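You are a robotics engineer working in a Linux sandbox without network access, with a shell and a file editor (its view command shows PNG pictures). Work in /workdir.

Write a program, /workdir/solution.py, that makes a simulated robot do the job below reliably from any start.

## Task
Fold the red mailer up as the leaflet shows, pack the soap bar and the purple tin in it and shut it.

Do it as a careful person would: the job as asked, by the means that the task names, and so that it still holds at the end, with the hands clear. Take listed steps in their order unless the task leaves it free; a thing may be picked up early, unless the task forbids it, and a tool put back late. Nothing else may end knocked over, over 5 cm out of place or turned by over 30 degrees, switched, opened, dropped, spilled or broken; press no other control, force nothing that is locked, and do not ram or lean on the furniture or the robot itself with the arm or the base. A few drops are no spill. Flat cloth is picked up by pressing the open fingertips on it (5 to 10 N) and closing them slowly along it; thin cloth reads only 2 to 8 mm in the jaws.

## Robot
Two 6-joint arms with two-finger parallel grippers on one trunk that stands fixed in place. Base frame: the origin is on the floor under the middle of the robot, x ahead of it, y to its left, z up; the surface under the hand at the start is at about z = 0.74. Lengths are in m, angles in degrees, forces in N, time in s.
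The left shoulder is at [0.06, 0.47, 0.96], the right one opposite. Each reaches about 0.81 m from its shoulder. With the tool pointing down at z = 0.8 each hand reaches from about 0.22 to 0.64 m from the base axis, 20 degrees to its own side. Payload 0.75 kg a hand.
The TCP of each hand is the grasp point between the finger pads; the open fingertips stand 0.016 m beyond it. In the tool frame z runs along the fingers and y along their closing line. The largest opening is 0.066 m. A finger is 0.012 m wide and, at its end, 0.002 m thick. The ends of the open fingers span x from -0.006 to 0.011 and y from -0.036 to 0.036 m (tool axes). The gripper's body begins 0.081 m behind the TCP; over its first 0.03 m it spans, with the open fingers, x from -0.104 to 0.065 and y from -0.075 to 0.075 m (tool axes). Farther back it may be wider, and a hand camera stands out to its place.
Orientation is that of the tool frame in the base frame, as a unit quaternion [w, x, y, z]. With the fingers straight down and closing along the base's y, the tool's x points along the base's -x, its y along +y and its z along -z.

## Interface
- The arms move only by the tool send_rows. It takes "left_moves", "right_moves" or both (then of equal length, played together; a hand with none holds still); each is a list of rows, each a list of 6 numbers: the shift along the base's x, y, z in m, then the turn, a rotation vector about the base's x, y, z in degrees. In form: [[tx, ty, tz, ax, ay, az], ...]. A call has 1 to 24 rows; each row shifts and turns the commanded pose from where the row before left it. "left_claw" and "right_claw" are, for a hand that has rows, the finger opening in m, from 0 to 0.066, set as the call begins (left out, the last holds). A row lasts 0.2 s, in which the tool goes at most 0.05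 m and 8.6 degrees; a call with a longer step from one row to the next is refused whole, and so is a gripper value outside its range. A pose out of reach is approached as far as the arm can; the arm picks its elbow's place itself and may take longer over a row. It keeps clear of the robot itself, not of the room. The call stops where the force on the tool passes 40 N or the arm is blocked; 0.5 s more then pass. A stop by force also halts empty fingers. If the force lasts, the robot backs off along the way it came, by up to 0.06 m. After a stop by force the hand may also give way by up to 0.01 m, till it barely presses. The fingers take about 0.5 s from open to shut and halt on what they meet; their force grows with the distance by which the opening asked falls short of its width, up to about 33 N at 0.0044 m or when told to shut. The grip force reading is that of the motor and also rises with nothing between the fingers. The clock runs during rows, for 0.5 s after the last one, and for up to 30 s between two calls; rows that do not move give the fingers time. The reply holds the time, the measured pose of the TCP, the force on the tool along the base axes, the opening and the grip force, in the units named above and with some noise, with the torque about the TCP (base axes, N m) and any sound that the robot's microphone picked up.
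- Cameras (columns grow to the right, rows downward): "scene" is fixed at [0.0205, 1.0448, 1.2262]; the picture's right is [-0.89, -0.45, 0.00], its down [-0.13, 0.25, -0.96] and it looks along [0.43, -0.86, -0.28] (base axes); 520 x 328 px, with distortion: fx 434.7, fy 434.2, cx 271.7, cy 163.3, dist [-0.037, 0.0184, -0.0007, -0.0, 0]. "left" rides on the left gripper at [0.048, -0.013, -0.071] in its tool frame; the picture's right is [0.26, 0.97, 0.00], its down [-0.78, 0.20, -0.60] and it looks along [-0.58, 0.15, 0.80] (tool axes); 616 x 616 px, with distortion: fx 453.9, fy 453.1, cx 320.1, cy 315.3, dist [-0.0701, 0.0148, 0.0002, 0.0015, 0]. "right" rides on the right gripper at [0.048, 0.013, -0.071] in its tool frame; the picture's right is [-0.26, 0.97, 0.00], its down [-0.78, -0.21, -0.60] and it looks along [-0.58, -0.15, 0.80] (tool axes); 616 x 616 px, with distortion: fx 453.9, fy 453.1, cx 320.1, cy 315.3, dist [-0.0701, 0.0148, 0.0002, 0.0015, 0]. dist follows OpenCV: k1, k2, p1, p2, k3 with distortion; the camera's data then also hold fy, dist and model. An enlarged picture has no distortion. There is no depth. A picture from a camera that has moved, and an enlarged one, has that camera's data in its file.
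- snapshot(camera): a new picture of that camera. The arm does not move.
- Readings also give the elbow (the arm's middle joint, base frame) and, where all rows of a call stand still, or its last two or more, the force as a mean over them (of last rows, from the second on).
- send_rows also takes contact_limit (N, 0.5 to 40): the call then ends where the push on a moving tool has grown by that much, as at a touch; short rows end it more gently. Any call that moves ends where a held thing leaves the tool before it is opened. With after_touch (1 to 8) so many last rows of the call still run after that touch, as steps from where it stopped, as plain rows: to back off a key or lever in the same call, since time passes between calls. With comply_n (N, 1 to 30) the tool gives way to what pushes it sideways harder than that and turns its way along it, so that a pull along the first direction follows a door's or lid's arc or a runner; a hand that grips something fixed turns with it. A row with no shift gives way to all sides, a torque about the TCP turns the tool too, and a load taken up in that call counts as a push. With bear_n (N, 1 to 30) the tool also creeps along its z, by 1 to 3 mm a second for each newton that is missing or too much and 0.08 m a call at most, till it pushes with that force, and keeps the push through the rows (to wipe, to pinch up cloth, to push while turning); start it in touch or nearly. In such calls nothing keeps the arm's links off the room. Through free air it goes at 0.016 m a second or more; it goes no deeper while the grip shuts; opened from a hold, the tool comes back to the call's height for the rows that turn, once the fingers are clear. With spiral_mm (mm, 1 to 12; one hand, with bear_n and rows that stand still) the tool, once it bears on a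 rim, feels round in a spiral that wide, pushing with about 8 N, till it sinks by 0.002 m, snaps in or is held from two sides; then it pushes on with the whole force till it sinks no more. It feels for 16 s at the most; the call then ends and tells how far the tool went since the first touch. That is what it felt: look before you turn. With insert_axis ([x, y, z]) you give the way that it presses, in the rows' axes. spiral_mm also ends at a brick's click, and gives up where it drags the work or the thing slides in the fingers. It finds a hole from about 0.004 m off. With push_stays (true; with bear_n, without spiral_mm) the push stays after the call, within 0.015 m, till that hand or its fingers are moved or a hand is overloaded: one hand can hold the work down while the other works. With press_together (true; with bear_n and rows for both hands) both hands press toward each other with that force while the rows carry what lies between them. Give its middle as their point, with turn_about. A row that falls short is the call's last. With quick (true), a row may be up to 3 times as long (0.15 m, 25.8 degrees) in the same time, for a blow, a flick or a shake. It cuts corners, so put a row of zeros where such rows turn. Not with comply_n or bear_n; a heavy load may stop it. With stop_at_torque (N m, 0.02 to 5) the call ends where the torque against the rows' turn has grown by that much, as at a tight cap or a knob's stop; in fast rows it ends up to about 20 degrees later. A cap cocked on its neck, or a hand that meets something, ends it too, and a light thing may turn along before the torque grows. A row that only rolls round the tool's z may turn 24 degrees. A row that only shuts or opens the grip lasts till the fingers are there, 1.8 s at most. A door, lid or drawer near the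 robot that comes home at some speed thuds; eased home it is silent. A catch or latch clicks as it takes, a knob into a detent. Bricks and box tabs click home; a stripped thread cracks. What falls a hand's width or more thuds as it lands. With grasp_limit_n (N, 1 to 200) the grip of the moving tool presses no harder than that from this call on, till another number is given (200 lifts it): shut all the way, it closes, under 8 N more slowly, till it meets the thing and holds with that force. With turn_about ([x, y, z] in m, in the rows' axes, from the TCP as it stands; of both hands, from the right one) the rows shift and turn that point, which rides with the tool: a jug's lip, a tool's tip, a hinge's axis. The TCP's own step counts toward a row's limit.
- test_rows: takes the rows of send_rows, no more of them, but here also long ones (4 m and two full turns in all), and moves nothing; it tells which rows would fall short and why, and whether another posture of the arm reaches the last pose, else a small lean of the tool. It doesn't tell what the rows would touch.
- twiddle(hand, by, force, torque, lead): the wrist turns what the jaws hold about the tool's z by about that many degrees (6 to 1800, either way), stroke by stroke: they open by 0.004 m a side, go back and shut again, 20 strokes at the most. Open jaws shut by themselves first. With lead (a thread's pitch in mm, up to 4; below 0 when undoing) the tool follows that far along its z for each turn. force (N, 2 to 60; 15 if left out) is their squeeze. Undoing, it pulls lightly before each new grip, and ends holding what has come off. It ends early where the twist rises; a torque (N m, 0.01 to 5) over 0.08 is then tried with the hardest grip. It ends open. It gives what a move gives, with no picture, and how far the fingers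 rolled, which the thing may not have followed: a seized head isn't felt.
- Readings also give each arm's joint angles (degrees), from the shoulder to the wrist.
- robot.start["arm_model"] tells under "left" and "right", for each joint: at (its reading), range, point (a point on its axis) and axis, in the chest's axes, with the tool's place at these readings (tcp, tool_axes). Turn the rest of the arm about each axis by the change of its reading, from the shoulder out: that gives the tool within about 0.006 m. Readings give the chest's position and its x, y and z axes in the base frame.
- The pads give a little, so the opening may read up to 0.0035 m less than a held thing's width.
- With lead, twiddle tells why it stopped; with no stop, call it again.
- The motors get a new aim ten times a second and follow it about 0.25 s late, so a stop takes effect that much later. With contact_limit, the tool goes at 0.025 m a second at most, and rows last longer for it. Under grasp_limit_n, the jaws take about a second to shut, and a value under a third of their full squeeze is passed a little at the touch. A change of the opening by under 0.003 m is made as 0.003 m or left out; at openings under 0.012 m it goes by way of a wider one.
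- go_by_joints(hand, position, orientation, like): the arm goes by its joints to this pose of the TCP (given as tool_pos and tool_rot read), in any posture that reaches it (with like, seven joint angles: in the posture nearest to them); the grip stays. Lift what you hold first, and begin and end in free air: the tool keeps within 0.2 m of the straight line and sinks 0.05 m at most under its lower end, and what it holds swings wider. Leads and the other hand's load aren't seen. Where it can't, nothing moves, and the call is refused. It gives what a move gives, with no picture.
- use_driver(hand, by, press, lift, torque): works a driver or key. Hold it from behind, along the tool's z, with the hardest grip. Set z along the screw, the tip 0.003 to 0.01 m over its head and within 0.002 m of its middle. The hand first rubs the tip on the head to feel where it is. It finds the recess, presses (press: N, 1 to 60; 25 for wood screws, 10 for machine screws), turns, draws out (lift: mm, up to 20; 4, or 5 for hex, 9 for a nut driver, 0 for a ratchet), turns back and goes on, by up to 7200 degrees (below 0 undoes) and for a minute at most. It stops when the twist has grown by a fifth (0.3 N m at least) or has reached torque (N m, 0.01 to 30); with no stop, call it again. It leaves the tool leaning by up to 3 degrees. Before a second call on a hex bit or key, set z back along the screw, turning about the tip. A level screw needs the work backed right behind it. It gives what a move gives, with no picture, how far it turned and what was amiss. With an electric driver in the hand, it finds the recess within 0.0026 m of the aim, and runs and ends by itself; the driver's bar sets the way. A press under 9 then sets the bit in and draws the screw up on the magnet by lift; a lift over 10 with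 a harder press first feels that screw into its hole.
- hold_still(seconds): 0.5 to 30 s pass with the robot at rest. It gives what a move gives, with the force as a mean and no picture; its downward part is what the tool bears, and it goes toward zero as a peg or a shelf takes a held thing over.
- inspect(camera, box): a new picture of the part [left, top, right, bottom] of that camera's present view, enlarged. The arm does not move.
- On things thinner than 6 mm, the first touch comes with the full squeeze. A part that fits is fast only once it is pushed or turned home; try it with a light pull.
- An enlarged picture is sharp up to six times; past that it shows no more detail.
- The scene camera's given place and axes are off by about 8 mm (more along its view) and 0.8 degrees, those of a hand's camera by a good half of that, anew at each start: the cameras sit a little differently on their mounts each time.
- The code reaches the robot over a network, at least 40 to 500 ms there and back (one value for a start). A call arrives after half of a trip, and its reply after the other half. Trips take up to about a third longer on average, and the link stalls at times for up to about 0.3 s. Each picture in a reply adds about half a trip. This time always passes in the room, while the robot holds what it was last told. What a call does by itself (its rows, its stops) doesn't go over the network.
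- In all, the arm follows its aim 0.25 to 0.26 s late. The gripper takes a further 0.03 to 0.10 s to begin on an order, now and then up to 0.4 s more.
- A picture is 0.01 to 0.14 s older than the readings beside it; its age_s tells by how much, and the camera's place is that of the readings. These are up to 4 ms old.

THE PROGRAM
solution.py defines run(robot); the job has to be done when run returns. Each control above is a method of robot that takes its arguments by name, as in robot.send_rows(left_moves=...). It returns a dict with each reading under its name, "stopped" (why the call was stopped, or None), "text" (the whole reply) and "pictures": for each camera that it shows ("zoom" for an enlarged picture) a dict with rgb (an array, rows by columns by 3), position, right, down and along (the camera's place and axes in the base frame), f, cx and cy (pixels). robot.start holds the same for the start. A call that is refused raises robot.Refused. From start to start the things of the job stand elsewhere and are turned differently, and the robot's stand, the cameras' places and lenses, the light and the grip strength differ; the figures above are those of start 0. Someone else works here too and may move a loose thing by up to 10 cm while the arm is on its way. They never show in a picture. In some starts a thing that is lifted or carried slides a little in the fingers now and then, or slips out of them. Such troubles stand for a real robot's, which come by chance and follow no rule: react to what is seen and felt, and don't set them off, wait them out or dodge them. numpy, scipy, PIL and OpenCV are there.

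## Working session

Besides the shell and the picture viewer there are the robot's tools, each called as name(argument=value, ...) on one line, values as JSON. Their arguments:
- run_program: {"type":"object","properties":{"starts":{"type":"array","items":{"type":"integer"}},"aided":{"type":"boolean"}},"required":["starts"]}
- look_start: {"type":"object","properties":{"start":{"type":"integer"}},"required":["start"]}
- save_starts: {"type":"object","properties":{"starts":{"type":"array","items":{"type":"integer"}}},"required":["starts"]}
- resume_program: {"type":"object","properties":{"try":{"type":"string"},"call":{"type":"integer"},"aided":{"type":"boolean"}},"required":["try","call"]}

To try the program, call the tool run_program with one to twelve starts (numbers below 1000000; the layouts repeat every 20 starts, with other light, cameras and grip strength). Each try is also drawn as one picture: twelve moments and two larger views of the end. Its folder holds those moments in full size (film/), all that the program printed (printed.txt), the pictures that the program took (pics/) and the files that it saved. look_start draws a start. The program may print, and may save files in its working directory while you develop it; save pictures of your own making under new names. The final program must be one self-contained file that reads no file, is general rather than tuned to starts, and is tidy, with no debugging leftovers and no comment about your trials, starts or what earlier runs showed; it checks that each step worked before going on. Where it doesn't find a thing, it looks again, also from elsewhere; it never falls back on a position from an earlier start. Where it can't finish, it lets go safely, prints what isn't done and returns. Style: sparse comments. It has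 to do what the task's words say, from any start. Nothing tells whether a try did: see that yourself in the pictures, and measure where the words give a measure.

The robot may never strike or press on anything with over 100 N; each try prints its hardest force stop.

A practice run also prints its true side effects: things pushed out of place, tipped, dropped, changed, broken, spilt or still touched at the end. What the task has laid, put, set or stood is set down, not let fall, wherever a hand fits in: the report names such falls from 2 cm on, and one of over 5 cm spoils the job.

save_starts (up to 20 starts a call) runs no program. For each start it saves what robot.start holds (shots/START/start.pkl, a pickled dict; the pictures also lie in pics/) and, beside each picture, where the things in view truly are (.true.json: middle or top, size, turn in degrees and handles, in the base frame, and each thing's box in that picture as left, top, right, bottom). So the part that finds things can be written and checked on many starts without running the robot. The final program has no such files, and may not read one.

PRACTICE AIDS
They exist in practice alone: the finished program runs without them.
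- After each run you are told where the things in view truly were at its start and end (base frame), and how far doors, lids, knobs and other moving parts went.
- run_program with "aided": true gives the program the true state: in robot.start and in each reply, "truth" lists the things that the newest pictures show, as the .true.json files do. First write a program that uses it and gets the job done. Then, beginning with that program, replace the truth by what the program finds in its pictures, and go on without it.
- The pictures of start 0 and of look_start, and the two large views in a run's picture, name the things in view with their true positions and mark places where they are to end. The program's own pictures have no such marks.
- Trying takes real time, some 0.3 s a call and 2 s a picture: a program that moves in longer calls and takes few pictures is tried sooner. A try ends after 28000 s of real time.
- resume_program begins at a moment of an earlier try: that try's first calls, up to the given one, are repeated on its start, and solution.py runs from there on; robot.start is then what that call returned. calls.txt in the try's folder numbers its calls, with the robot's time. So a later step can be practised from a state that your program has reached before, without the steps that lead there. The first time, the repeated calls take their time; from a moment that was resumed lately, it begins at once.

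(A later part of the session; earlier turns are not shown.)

View /workdir/pics/a.png

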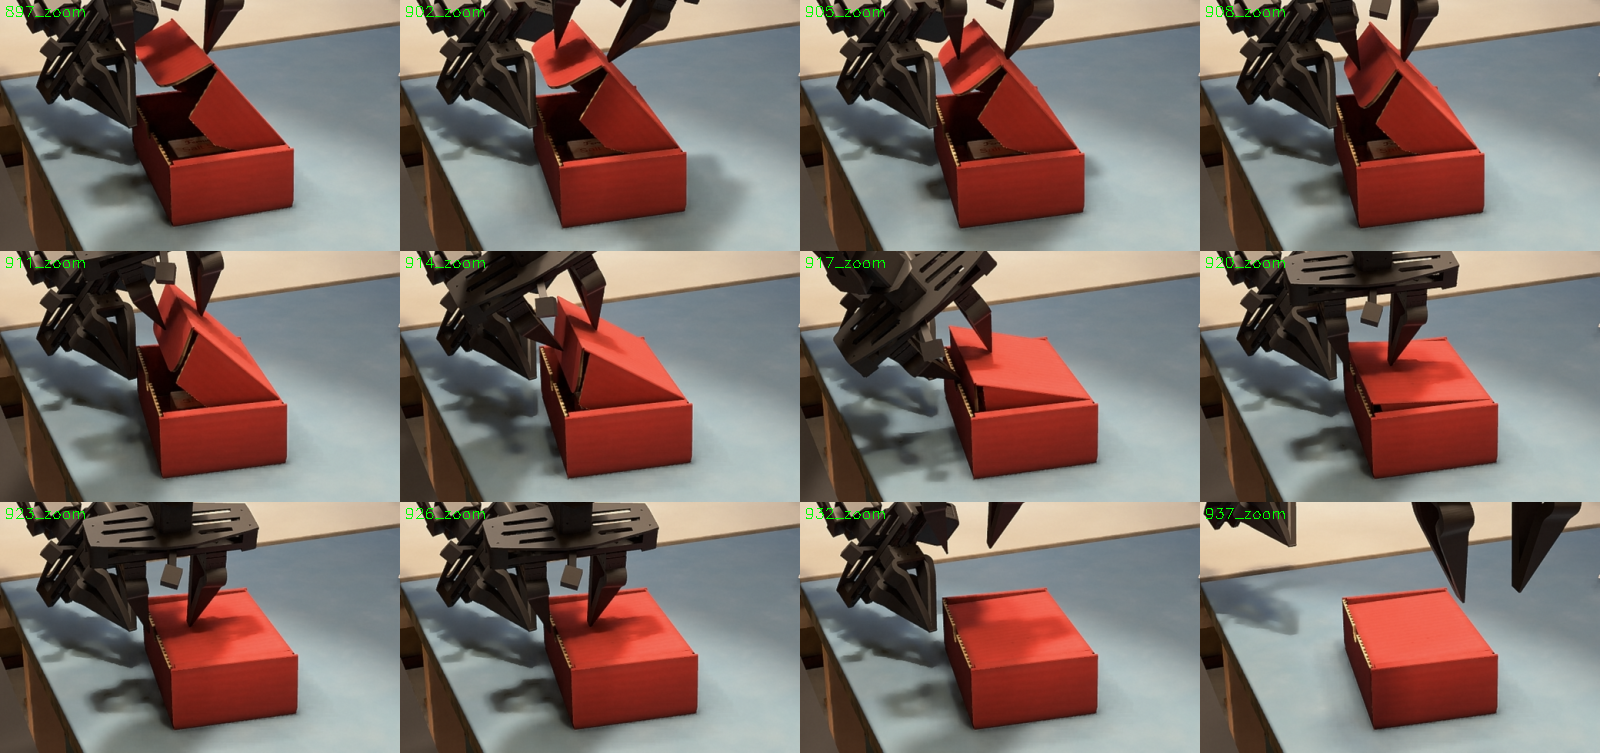

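```bash
cd /workdir
ls; ls dev; wc -l dev/*.py; cat dev/base.py dev/cam.py
```

```text
__pycache__
dev
pics
runs
shots
solution.py
start0
base.py
box.py
cam.py
dbg.py
dry.py
exp1.py
exp2.py
exp3.py
exp4.py
exp5.py
exp6.py
exp7.py
fast.py
g1.py
geo1.py
geom.py
hand.py
jfit.py
job.py
job_breaktop.py
jrec.py
l2.sh
last.sh
lg.sh
mk.sh
mont.py
o1.py
o10.py
o11.py
o12.py
o13.py
o14.py
o15.py
o16.py
o17.py
o2.py
o3.py
o4.py
o5.py
o6.py
o7.py
o8.py
o9.py
rec.py
res.sh
resume.txt
t1.py
t2.py
t3.py
t4.py
t5.py
t6.py
t7.py
tape.py
true_poses.npy
x1.py
x2.py
xhead.py
   115 dev/base.py
    35 dev/box.py
    36 dev/cam.py
    84 dev/dbg.py
    70 dev/dry.py
    32 dev/exp1.py
    23 dev/exp2.py
    28 dev/exp3.py
    29 dev/exp4.py
    23 dev/exp5.py
    15 dev/exp6.py
    43 dev/exp7.py
   119 dev/fast.py
    10 dev/g1.py
    28 dev/geo1.py
   123 dev/geom.py
   208 dev/hand.py
    28 dev/jfit.py
   521 dev/job.py
   365 dev/job_breaktop.py
    32 dev/jrec.py
    18 dev/mont.py
    19 dev/o1.py
    16 dev/o10.py
    13 dev/o11.py
    15 dev/o12.py
    27 dev/o13.py
    21 dev/o14.py
    19 dev/o15.py
    16 dev/o16.py
    12 dev/o17.py
    12 dev/o2.py
    16 dev/o3.py
    21 dev/o4.py
    16 dev/o5.py
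    17 dev/o6.py
    15 dev/o7.py
    17 dev/o8.py
    22 dev/o9.py
    32 dev/rec.py
    13 dev/t1.py
    72 dev/t2.py
    35 dev/t3.py
    10 dev/t4.py
    35 dev/t5.py
    14 dev/t6.py
    13 dev/t7.py
    19 dev/tape.py
    20 dev/x1.py
    37 dev/x2.py
    18 dev/xhead.py
  2597 total
import re

import numpy as np
import cv2
from scipy.spatial.transform import Rotation as Rot

SIDES = ('left', 'right')


def unit(v):
    v = np.asarray(v, float)
    return v / np.linalg.norm(v)


def rot(axis, deg):
    return Rot.from_rotvec(unit(axis) * np.radians(deg)).as_matrix()


def rotvec(R):
    return Rot.from_matrix(R).as_rotvec()


def from_rotvec(v):
    return Rot.from_rotvec(v).as_matrix()


def pose(R=None, p=(0, 0, 0)):
    T = np.eye(4)
    if R is not None:
        T[:3, :3] = R
    T[:3, 3] = p
    return T


def inv(T):
    return pose(T[:3, :3].T, -T[:3, :3].T @ T[:3, 3])


def apply(T, pts):
    return np.asarray(pts, float) @ T[:3, :3].T + T[:3, 3]


def about(point, axis, deg):
    R = rot(axis, deg)
    return pose(R, np.asarray(point, float) - R @ np.asarray(point, float))


def flat_pose(x, y, yaw, z=0.0):
    return pose(rot((0, 0, 1), yaw), (x, y, z))


def yaw_of(T):
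    return np.degrees(np.arctan2(T[1, 0], T[0, 0]))


def wrap(deg):
    return (deg + 180.0) % 360.0 - 180.0


def aim(along, look):
    """Tool axes with z along `along` and the camera looking toward `look`."""
    z = unit(along)
    x = -np.asarray(look, float)
    x = unit(x - z * (x @ z))
    return np.column_stack([x, np.cross(z, x), z])


def heading(deg):
    return np.array([np.cos(np.radians(deg)), np.sin(np.radians(deg)), 0.0])


def leaning(toward, tilt):
    return heading(toward) * np.sin(np.radians(tilt)) - np.array([0, 0, np.cos(np.radians(tilt))])


def read_pose(reply, side):
    w, x, y, z = reply[side + '_tool_rot']
    return pose(Rot.from_quat([x, y, z, w]).as_matrix(), reply[side + '_tool_pos'])


class Chain:
    def __init__(self, start, side):
        m = start['arm_model'][side]
        keep = [i for i, a in enumerate(m['axis']) if np.linalg.norm(a) > 0.5]
        self.keep = keep
        chest = pose(np.array(start['chest axes']).T, start['chest position'])
        self.at = np.array(m['at'])[keep]
        self.range = np.array(m['range'])[keep]
        self.point = apply(chest, np.array(m['point'])[keep])
        self.axis = np.array([unit(chest[:3, :3] @ m['axis'][i]) for i in keep])
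        self.home = chest @ pose(Rot.from_matrix(np.array(m['tool_axes']).T).as_matrix(), m['tcp'])

    def frames(self, q):
        T = np.eye(4)
        pts, axes = [], []
        for p, a, d in zip(self.point, self.axis, np.asarray(q) - self.at):
            pts.append(apply(T, p))
            axes.append(T[:3, :3] @ a)
            T = T @ about(p, a, d)
        return T @ self.home, np.array(pts), np.array(axes)

    def jacobian(self, q):
        T, pts, axes = self.frames(q)
        return T, np.vstack([np.cross(axes, T[:3, 3] - pts).T, axes.T])

    def solve(self, goal, q):
        q = np.array(q, float)
        for _ in range(60):
            T, J = self.jacobian(q)
            e = np.r_[goal[:3, 3] - T[:3, 3], rotvec(goal[:3, :3] @ T[:3, :3].T)]
            if np.abs(e).max() < 1e-4:
                break
            d = J.T @ np.linalg.solve(J @ J.T + 1e-5 * np.eye(6), e)
            q = np.clip(q + np.degrees(d) * min(1, 0.3 / np.abs(d).max()), *self.range.T)
        return q, np.abs(e).max()


class View:
    def __init__(self, pic):
        self.rgb = pic['rgb']
        self.K = np.array([[pic['f'], 0, pic['cx']], [0, pic.get('fy', pic['f']), pic['cy']], [0, 0, 1.0]])
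        self.dist = np.zeros(5) if pic.get('dist') is None else np.array(pic['dist'], float)
        axes = np.column_stack([pic['right'], pic['down'], pic['along']])
        self.read = pose(Rot.from_matrix(axes).as_matrix(), pic['position'])
        self.T = self.read.copy()

    def pixels(self, local):
        z = np.maximum(local[..., 2], 1e-3)
        x, y = np.clip(local[..., 0] / z, -1.3, 1.3), np.clip(local[..., 1] / z, -1.3, 1.3)
        k1, k2, p1, p2, k3 = self.dist
        r2 = x * x + y * y
        g = 1 + r2 * (k1 + r2 * (k2 + r2 * k3))
        u = x * g + 2 * p1 * x * y + p2 * (r2 + 2 * x * x)
        v = y * g + p1 * (r2 + 2 * y * y) + 2 * p2 * x * y
        return np.stack([u * self.K[0, 0] + self.K[0, 2], v * self.K[1, 1] + self.K[1, 2]], -1)

    def project(self, pts, T=None):
        return self.pixels(apply(inv(self.T if T is None else T), pts))

    def rays(self, px):
        n = cv2.undistortPoints(np.asarray(px, float).reshape(-1, 1, 2), self.K, self.dist).reshape(-1, 2)
        return np.column_stack([n, np.ones(len(n))])

    def on_level(self, px, z):
        d = self.rays(px) @ self.T[:3, :3].T
        return self.T[:3, 3] + d * ((z - self.T[2, 3]) / np.minimum(d[:, 2], -1e-3))[:, None]

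    def from_above(self, img, frame, span, step, z):
        gx, gy = np.meshgrid(np.arange(span[0], span[1], step), np.arange(span[2], span[3], step))
        px = self.project(apply(frame, np.stack([gx, gy, np.full_like(gx, z)], -1))).astype(np.float32)
        return cv2.remap(img, px[..., 0], px[..., 1], cv2.INTER_LINEAR)
```

```bash
cd /workdir; cat dev/hand.py dev/box.py dev/dbg.py dev/x1.py dev/rec.py dev/res.sh dev/mk.sh
```

```text
PLAY = np.radians([0.16, 0.5, 0.45, 0.2, 0.25, 0.18])
STIFFNESS = np.array([170.0, 270.0, 450.0, 70.0, 280.0, 50.0])
TIP = np.array([0.0025, 0.0, 0.016])


def blend(A, B, t):
    return pose(from_rotvec(rotvec(B[:3, :3] @ A[:3, :3].T) * t) @ A[:3, :3], A[:3, 3] + (B[:3, 3] - A[:3, 3]) * t)


def gap(A, B):
    return np.r_[B[:3, 3] - A[:3, 3], rotvec(B[:3, :3] @ A[:3, :3].T)]


def shifted(T, d):
    return pose(T[:3, :3], T[:3, 3] + d)


def at_tip(R, p, y=0.0):
    """Pose of the TCP that puts the fingertip lying `y` along the closing line at `p`."""
    return pose(R, np.asarray(p, float) - R @ (TIP + (0, y, 0)))


class Hand:
    """One arm: its calibration, and the command that makes its soft joints reach a wanted pose."""

    def __init__(self, start, side):
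        self.side = side
        self.sign = 1 if side == 'left' else -1
        self.chain = Chain(start, side)
        self.offset = np.zeros(6)
        # What the joints fall short by: a fixed shift, joint biases, droop under the arm's weight, and play.
        self.sag = np.r_[np.zeros(12), np.radians([0, 2.3, 0.3, 2, 1.5, 0]), np.ones(6)]
        self.sag_cov = np.diag(np.r_[np.zeros(6), np.radians([0.3] * 6 + [0, 0.7, 0.7, 1.5, 1.5, 0]), [0.3] * 6] ** 2)
        self.opening = start[side + '_width']
        self.take(start)
        self.resume()

    def take(self, reply):
        s = self.side
        self.read = read_pose(reply, s)
        self.q = self.chain.solve(self.read, np.array(reply[s + '_joint angles'])[self.chain.keep])[0]
        self.force = np.array(reply.get(s + '_mean force', reply[s + '_contact_force']))
        self.width = reply[s + '_width']

    def pose(self):
        return self.chain.frames(self.q + self.offset)[0]

    def tip(self, y=0.0):
        return apply(self.pose(), TIP + (0, y, 0))

    def miss(self, y=0.0):
        return self.tip(y) - apply(self.goal, TIP + (0, y, 0))

    def posture(self, T):
        """Joint angles for a pose, with the wrist unflipped and clear of its stops."""
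        wrist = T[:3, 3] - 0.205 * T[:3, 2] - self.chain.point[0]
        tries = [self.chain.solve(T, [-np.degrees(np.arctan2(wrist[1], wrist[0])), 30, 70, 0, 70, roll]) for roll in (0, -120, 120)]
        return min(tries, key=lambda t: t[1] * 1000 + abs(t[0][3]) / 90 + abs(t[0][5]) / 400)[0]

    def route(self, poses):
        """Straight lines for the fingertip, with the wrist turning the way that its stops allow."""
        path, A, p = [], self.goal, self.q_goal + self.offset
        for B in poses:
            q = self.posture(B)
            n = int(np.abs(q - p).max() / 15) + 1
            for t in np.arange(1, n) / n:
                path.append(at_tip(self.chain.frames(p + (q - p) * t)[0][:3, :3], apply(A, TIP) * (1 - t) + apply(B, TIP) * t))
            path.append(B)
            A, p = B, q
        return path

    def loaded(self):
        return np.linalg.norm(self.force) > 10

    def catch_up(self, y=0.0, way=None, gain=0.8):
        """Lead the command by what the fingertip lags, in all directions or along `way`."""
        lag = -self.miss(y)
        self.trim = self.trim + gain * (lag if way is None else way * (lag @ way))
        self.trim /= max(1.0, np.linalg.norm(self.trim) / 0.02)

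    def sag_map(self, T, J):
        shift = np.eye(6)
        shift[3:, 3:] = T[:3, :3]
        play = PLAY + np.radians([0, 1.45, 0, 0, 0, 0]) * np.abs(J[2])
        return np.hstack([shift, J, -J * J[2], -J * play * self.sense])

    def learn(self):
        T, J = self.chain.jacobian(self.q)
        M = self.sag_map(T, J)
        self.sag_cov[6:12, 6:12] += np.eye(6) * np.radians(0.07) ** 2
        S = M @ self.sag_cov @ M.T + J @ J.T * np.radians(0.2) ** 2 + np.eye(6) * 1e-8
        G = self.sag_cov @ M.T @ np.linalg.inv(S)
        self.sag += G @ (gap(self.command, T) - M @ self.sag)
        self.sag_cov -= G @ M @ self.sag_cov

    def led(self, T, lead):
        return pose(from_rotvec(lead[3:]) @ T[:3, :3], T[:3, 3] + lead[:3])

    def resume(self):
        """At the start and after a stopped call the command is not known, only where the hand is."""
        self.goal, self.q_goal, self.q_led = self.pose(), self.q.copy(), self.q.copy()
        self.sense, self.push, self.trim = np.zeros(6), np.zeros(3), np.zeros(3)
        T, J = self.chain.jacobian(self.q)
        self.command = self.led(T, -self.sag_map(T, J) @ self.sag)
        self.sag_cov[:6, :6] += np.diag(np.r_[[0.005] * 3, np.radians([1.5] * 3)] ** 2)

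    def row(self, goal, push):
        q, miss = self.chain.solve(goal, self.q_goal + self.offset)
        if miss > 0.003:
            raise Trouble('the %s hand cannot reach %s' % (self.side, np.round(goal[:3, 3], 3)))
        q -= self.offset
        T, J = self.chain.jacobian(q)
        strain = J.T @ np.r_[push, np.cross(T[:3, :3] @ TIP, push)] / STIFFNESS
        q_led = q + np.degrees(strain)
        self.sense = np.clip(self.sense + (q_led - self.q_led) / 0.15, -1, 1)
        self.goal, self.q_goal, self.q_led, self.push = goal, q, q_led, push
        step = gap(self.command, self.led(shifted(T, self.trim), J @ strain - self.sag_map(T, J) @ self.sag))
        step /= max(1.0, np.linalg.norm(step[:3]) / 0.049, np.degrees(np.linalg.norm(step[3:])) / 8.5)
        self.command = self.led(self.command, step)
        return [float(x) for x in np.r_[step[:3], np.degrees(step[3:])]]


class Trouble(Exception):
    pass


class Stopped(Trouble):
    pass


class Arms:
    def __init__(self, robot):
        self.robot = robot
        self.left, self.right = (Hand(robot.start, s) for s in SIDES)
        self.hands = (self.left, self.right)
        self.clicks = 0

    def move(self, paths, speed=0.15, grip=None, push=None, rest=0, free=False, **extra):
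        """Play lists of poses, one list for each hand; the push goes over to `push` on the way."""
        grip, push = grip or {}, push or {}
        for h in paths if free else ():
            h.trim = np.zeros(3)
        paths = {h: [h.goal] + (p if isinstance(p, list) else [p]) for h, p in paths.items()}
        for h in list(grip) + list(push):
            paths.setdefault(h, [h.goal, h.goal])
        marks = {}
        for h, p in paths.items():
            d = [gap(a, b) for a, b in zip(p, p[1:])]
            marks[h] = np.cumsum([0] + [max(np.linalg.norm(x[:3]) / (0.2 * speed), np.degrees(np.linalg.norm(x[3:])) / 6, 1e-6) for x in d])
        n = int(np.ceil(max([m[-1] for m in marks.values()] + [np.linalg.norm(push[h] - h.push) / 3 for h in push] + [1])))
        plan = {}
        for h, p in paths.items():
            first, last = h.push, np.array(push.get(h, h.push), float)
            plan[h] = []
            for t in list(np.arange(1, n + 1) / n) + [1.0] * rest:
                s = np.interp(t * marks[h][-1], marks[h], np.arange(len(p)))
                i = min(int(s), len(p) - 2)
                plan[h].append((blend(p[i], p[i + 1], s - i), first + (last - first) * t))
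        for h, w in grip.items():
            h.opening = w
        self.play(plan, dict({h.side + '_claw': float(w) for h, w in grip.items()}, **extra))
        if free:
            for h in paths:
                if not h.loaded():
                    h.learn()

    def play(self, plan, extra):
        """Send (pose, push) steps. Springy card in the jaws can end a call early; then go on from there."""
        for _ in range(40):
            rows = {h.side + '_moves': [h.row(*step) for step in steps[:24]] for h, steps in plan.items()}
            self.take(self.robot.send_rows(**rows, **extra))
            why = self.reply['stopped'] or next((key for key in self.reply if 'out of reach' in key), None)
            done, extra = 24, {}
            if why:
                kept = {h: (h.goal, h.push, h.trim) for h in self.hands}
                for h in self.hands:
                    h.resume()
                if 'left the tool' not in why:
                    raise Stopped(why)
                done = int(re.search(r'row (\d+)', why).group(1)) - 1
                length = max(len(steps) for steps in plan.values())
                for h, (goal, push, h.trim) in kept.items():
                    plan.setdefault(h, [(goal, push)] * length)
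                    extra[h.side + '_claw'] = float(h.opening)
            plan = {h: steps[done:] for h, steps in plan.items() if steps[done:]}
            if not plan:
                return
        raise Stopped('the move is stopped again and again')

    def wait(self, seconds):
        self.take(self.robot.hold_still(seconds=seconds))

    def take(self, reply):
        self.reply = reply
        self.clicks += 'click' in reply['text']
        for h in self.hands:
            h.take(reply)

    def settle(self, hands, within=0.0012, tries=3):
        for _ in range(tries):
            off = [h for h in hands if np.linalg.norm(h.miss()) > within and not h.loaded()]
            if not off:
                return
            for h in off:
                h.q_led = h.q.copy()
            self.move({h: h.goal for h in off}, rest=1, free=True)


# Mailer, in mm on the flat blank: u toward the lid, v to the left, origin in the middle of the floor.
BOARD = 3.0
HINGES = {'front': ('floor', (-54, 0), (0, 1, 0)), 'back': ('floor', (54, 0), (0, -1, 0)),
          'lid': ('back', (109, 0), (0, -1, 0)), 'tuck': ('lid', (213.5, 0), (0, -1, 0))}
for _side, _s in (('left ', 1), ('right ', -1)):
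    for _name, _parent, _v in (('front ear', 'front', 84.8), ('back ear', 'back', 84.8), ('outer', 'floor', 88.3),
                               ('top', _side + 'outer', 143.4), ('inner', _side + 'top', 150), ('wing', 'lid', 76.9)):
        HINGES[_side + _name] = (_parent, (0, _s * _v), (_s, 0, 0))


def hinge_turn(name, deg):
    _, (u, v), axis = HINGES[name]
    return about(np.array([u, v, BOARD / 2]) / 1000, axis, deg)


class Mailer:
    def __init__(self, place):
        self.place = place
        self.angle = dict.fromkeys(HINGES, 0.0)

    def frame(self, panel='floor', angles=None):
        if panel == 'floor':
            return self.place
        return self.frame(HINGES[panel][0], angles) @ hinge_turn(panel, (angles or {}).get(panel, self.angle[panel]))

    def at(self, u, v, w, panel='floor', angles=None):
        return apply(self.frame(panel, angles), np.array([u, v, w]) / 1000)

    def way(self, u, v, w):
        return self.place[:3, :3] @ np.array([u, v, w], float)

    def tool(self, toward, tilt, look):
        return self.place[:3, :3] @ aim(leaning(toward, tilt), heading(look))


import pickle, os
np.set_printoptions(suppress=True, linewidth=200, precision=1)
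LOGF = open('log.txt', 'w')
def log(*a):
    print('%d:' % REC.n, *a, file=LOGF, flush=True)
TRUE = {'front wall': 'front', 'back wall': 'back', 'lid': 'lid', 'tuck flap': 'tuck'}
SHORT = {'front': 'F', 'back': 'B', 'lid': 'lid', 'tuck': 'tuck'}
for s_, c_ in (('left ', 'l'), ('right ', 'r')):
    for a_, b_, d_ in (('front ear', 'front ear', 'Fe'), ('back ear', 'back ear', 'Be'), ('outer wall', 'outer', 'O'), ('wall top', 'top', 'T'), ('inner wall', 'inner', 'I'), ('lid wing', 'wing', 'W')):
        TRUE[s_ + a_] = s_ + b_; SHORT[s_ + b_] = c_ + d_
def truth(reply):
    T = {t['name']: t for t in reply['truth']}
    ang = {TRUE[n[11:]]: t['now'] for n, t in T.items() if n[11:] in TRUE}
    if 'red mailer' not in T: return None, ang, None, T
    m = T['red mailer']
    P, Q = [(0, 0)], [m['centre'][:2]]
    for n, p in (('front wall', (-54, 0)), ('back wall', (54, 0)), ('left outer wall', (0, 88.3)), ('right outer wall', (0, -88.3))):
        if 'red mailer ' + n in T: P.append(p); Q.append(T['red mailer ' + n]['pivot'][:2])
    P, Q = np.array(P) / 1000, np.array(Q); p, q = P - P.mean(0), Q - Q.mean(0)
    yaw = m['yaw'] + 90
    if len(P) > 3: yaw = yaw + np.clip(wrap(np.degrees(np.arctan2((p[:, 0] * q[:, 1] - p[:, 1] * q[:, 0]).sum(), (p * q).sum())) - yaw), -.45, .45)
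    c = Q.mean(0) - rot((0, 0, 1), yaw)[:2, :2] @ P.mean(0)
    return flat_pose(c[0], c[1], yaw, 0.74), ang, m, T
def sv(a, n=1):
    return '(' + ' '.join('%.*f' % (n, x) for x in a) + ')'
def show(job, tag, hands=None):
    s = str(tag); arms = job.arms; B = job.box.place
    for h in hands or [h for h in arms.hands if h.tip()[2] < 0.9]:
        p = apply(inv(B), h.tip()); g = apply(inv(B), apply(h.goal, TIP))
        s += ' | %s %s e%s F%s w%.1f' % (h.side[0], sv(p * 1000, 0), sv((p - g) * 1000, 0), sv(h.force, 0), h.width * 1000)
    r = arms.reply
    extra = [l for l in r['text'].split('\n') if not any(l.startswith(k) for k in ('time', 'left_', 'right_', 'chest', 'left joints', 'right joints', 'stops so far'))]
    log(s, extra or '', r['stopped'] or '')
def state(job, cams=('scene',), take=False):
    A = {}; B = m = None
    for c in cams:
        b, ang, mm, T = truth(job.robot.snapshot(camera=c)); A.update(ang)
        if b is not None and B is None: B, m = b, mm
    s = ''
    if B is not None:
        d = inv(job.box.place) @ B
        s = 'box %s %.1f moved %s %.1f tilt %d' % (sv(m['centre'], 3), yaw_of(B), sv(d[:2, 3] * 1000, 0), yaw_of(d), m['tilt'])
        if take: job.box.place = B
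    job.seen = dict(getattr(job, 'seen', {}), **A)
    if take: job.box.angle.update(job.seen)
    log('     ', s, ' '.join('%s=%.0f' % (v, A[k]) for k, v in SHORT.items() if k in A and abs(A[k]) > 1.5), '?' + ','.join(v for k, v in SHORT.items() if k not in A))
    return B, A
def zoom(job, p=(0, 0, 50), r=0.17):
    p = job.box.at(*p)
    v = View(job.robot.start['pictures']['scene'])
    c = v.project(np.array(p)); d = r * v.K[0, 0] / np.linalg.norm(v.T[:3, 3] - p)
    box = [max(0, c[0] - d), max(0, c[1] - d * .7), min(519, c[0] + d), min(327, c[1] + d * .7)]
    return job.robot.inspect(camera='scene', box=[int(x) for x in box])
DRY = False
def note(job, tag, pic=False, **expect):
    """dev: log the state; in a dry run, check clearances with the expected angles"""
    if DRY: return job.arms.check(tag, expect, pic)
    show(job, tag); state(job)
    if pic: zoom(job)
def near(job, tag, hand, y=0.0, pic=False, **expect):
    if DRY: return job.arms.check(tag, expect, pic)
    B = job.box.place; p = apply(inv(B), hand.tip(y)); g = apply(inv(B), apply(hand.goal, TIP + (0, y, 0)))
    b, A, m, T = truth(job.robot.snapshot(camera='scene')); d = inv(B) @ b if b is not None else np.eye(4)
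    r = job.arms.reply
    extra = [l for l in r['text'].split('\n') if not any(l.startswith(k) for k in ('time', 'left_', 'right_', 'chest', 'left joints', 'right joints', 'stops so far'))]
    log(tag, hand.side[0], sv(p * 1000), 'goal', sv(g * 1000, 0), 'F', sv(B[:3, :3].T @ hand.force, 0), 'w%.0f' % (hand.width * 1000), 'box', sv(d[:2, 3] * 1000, 0), '%.1f' % yaw_of(d), 'tilt %d' % m['tilt'] if m and m['tilt'] > 1 else '', ' '.join('%s=%.0f' % (v, A[k]) for k, v in SHORT.items() if k in A and abs(A[k]) > 1.5), extra or '', r['stopped'] or '')
    if pic: zoom(job)

def stages(job, todo):
    """dev: run the stages, saving a checkpoint after each; on a resume go on from the checkpoint"""
    first = 0
    if not DRY and REC.saved:
        first, hands, box, more = REC.saved
        for h, d in zip(job.arms.hands, hands): h.__dict__.update(d)
        job.box.__dict__.update(box); job.__dict__.update(more); job.arms.reply = dict(text='', stopped=None)
    for i, f in enumerate(todo):
        if i < first: continue
        f()
        if not DRY:
            more = {k: v for k, v in job.__dict__.items() if k not in ('robot', 'arms', 'left', 'right', 'box', 'eyes')}
            pickle.dump((i + 1, [{k: v for k, v in h.__dict__.items() if k != 'chain'} for h in job.arms.hands], job.box.__dict__, more), open('ck%d.pkl' % REC.n, 'wb'))
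            log('==== checkpoint after stage', i)


def run(robot):
    global JOB
    JOB = job = Job(robot); L, R = job.arms.hands
    L.offset[:] = [0.4, 0.4, 0.1, -0.9, -0.9, 0.8]; R.offset[:] = [0.8, -0.4, 1.3, -1.1, -3.2, 2.2]
    for h in (L, R): h.goal = h.pose()
    job.walls = 0
    job.box.place = flat_pose(0.3629, 0.002, -7.263, 0.74)
    def begin():
        job.travel({h: pose(aim((0, 0, -1), heading(-h.sign * 45)), (0.3, h.sign * 0.33, 1.0)) for h in (L, R)}, speed=.15)
        job.park(); note(job, 'parked')
    def S(f, *a): return lambda: (f(*a), job.park(), job.look())
    stages(job, [begin, S(job.front), S(job.start_wing), S(job.lift_back), S(job.fold_back), S(job.ears, R), S(job.ears, L),
        S(job.stand_walls), lambda: job.lift_side(L), S(job.roll_side, L), lambda: job.lift_side(R), S(job.roll_side, R),
        S(job.pack, L, (np.array([0.655, 0.265, 0.749]), heading(-63))), S(job.pack, R, (np.array([0.62, -0.215, 0.749]), heading(115))),
        lambda: (DRY and setattr(job.box, "place", flat_pose(.376, -.005, -6, .74)), job.clamp(L), job.look(), job.crease_tuck(R), job.look()), lambda: (job.crease_wing(R), job.look()), S(lambda: (job.fold_wing(R), job.unclamp(L))),
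        S(lambda: (job.clamp(R), job.look(), job.crease_wing(L), job.look(), job.fold_wing(L), job.unclamp(R))), S(lambda: (job.clamp(R), job.look(), job.fold_tuck(L), job.unclamp(R))), S(job.shut),
    ])
    note(job, "end", True)


class Recorder:
    def __init__(self, robot):
        import shutil
        self.robot, self.Refused, self.n, self.upto = robot, robot.Refused, 0, 0
        self.start, self.saved = robot.start, None
        if 'arm_model' not in robot.start or robot.start['time'] > 0.5:
            folder, upto = open('/workdir/dev/resume.txt').read().split()
            self.upto = int(upto); self.tape = open('/workdir/runs/%s/tape.pkl' % folder, 'rb')
            self.start = pickle.load(self.tape)
            path = '/workdir/runs/%s/ck%s.pkl' % (folder, upto)
            if os.path.exists(path): self.saved = pickle.load(open(path, 'rb')); self.n = self.upto
        self.out = open('tape.pkl', 'wb'); pickle.dump(self.start, self.out)
    def __getattr__(self, name):
        def call(**k):
            if name == 'test_rows': return self.robot.test_rows(**k)
            self.n += 1
            if self.n <= self.upto:
                was, r = pickle.load(self.tape)
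                assert was == name, (self.n, was, name)
                if self.n == self.upto: log('---- resumed at', self.n)
            else:
                r = dict(getattr(self.robot, name)(**k))
            pickle.dump((name, r), self.out); self.out.flush()
            return r
        return call
_run = run
def run(robot):
    global REC
    REC = Recorder(robot)
    _run(REC)
#!/bin/bash
# res.sh RUN CALL: build and set the resume point
cd /workdir; echo "$(basename runs/$1_*) $2" > dev/resume.txt; dev/mk.sh dev/job.py dev/x1.py; cat dev/resume.txt
#!/bin/bash
cd /workdir; cat dev/base.py dev/cam.py dev/hand.py dev/box.py dev/dbg.py "$@" dev/rec.py > solution.py; python3 -m py_compile solution.py
```

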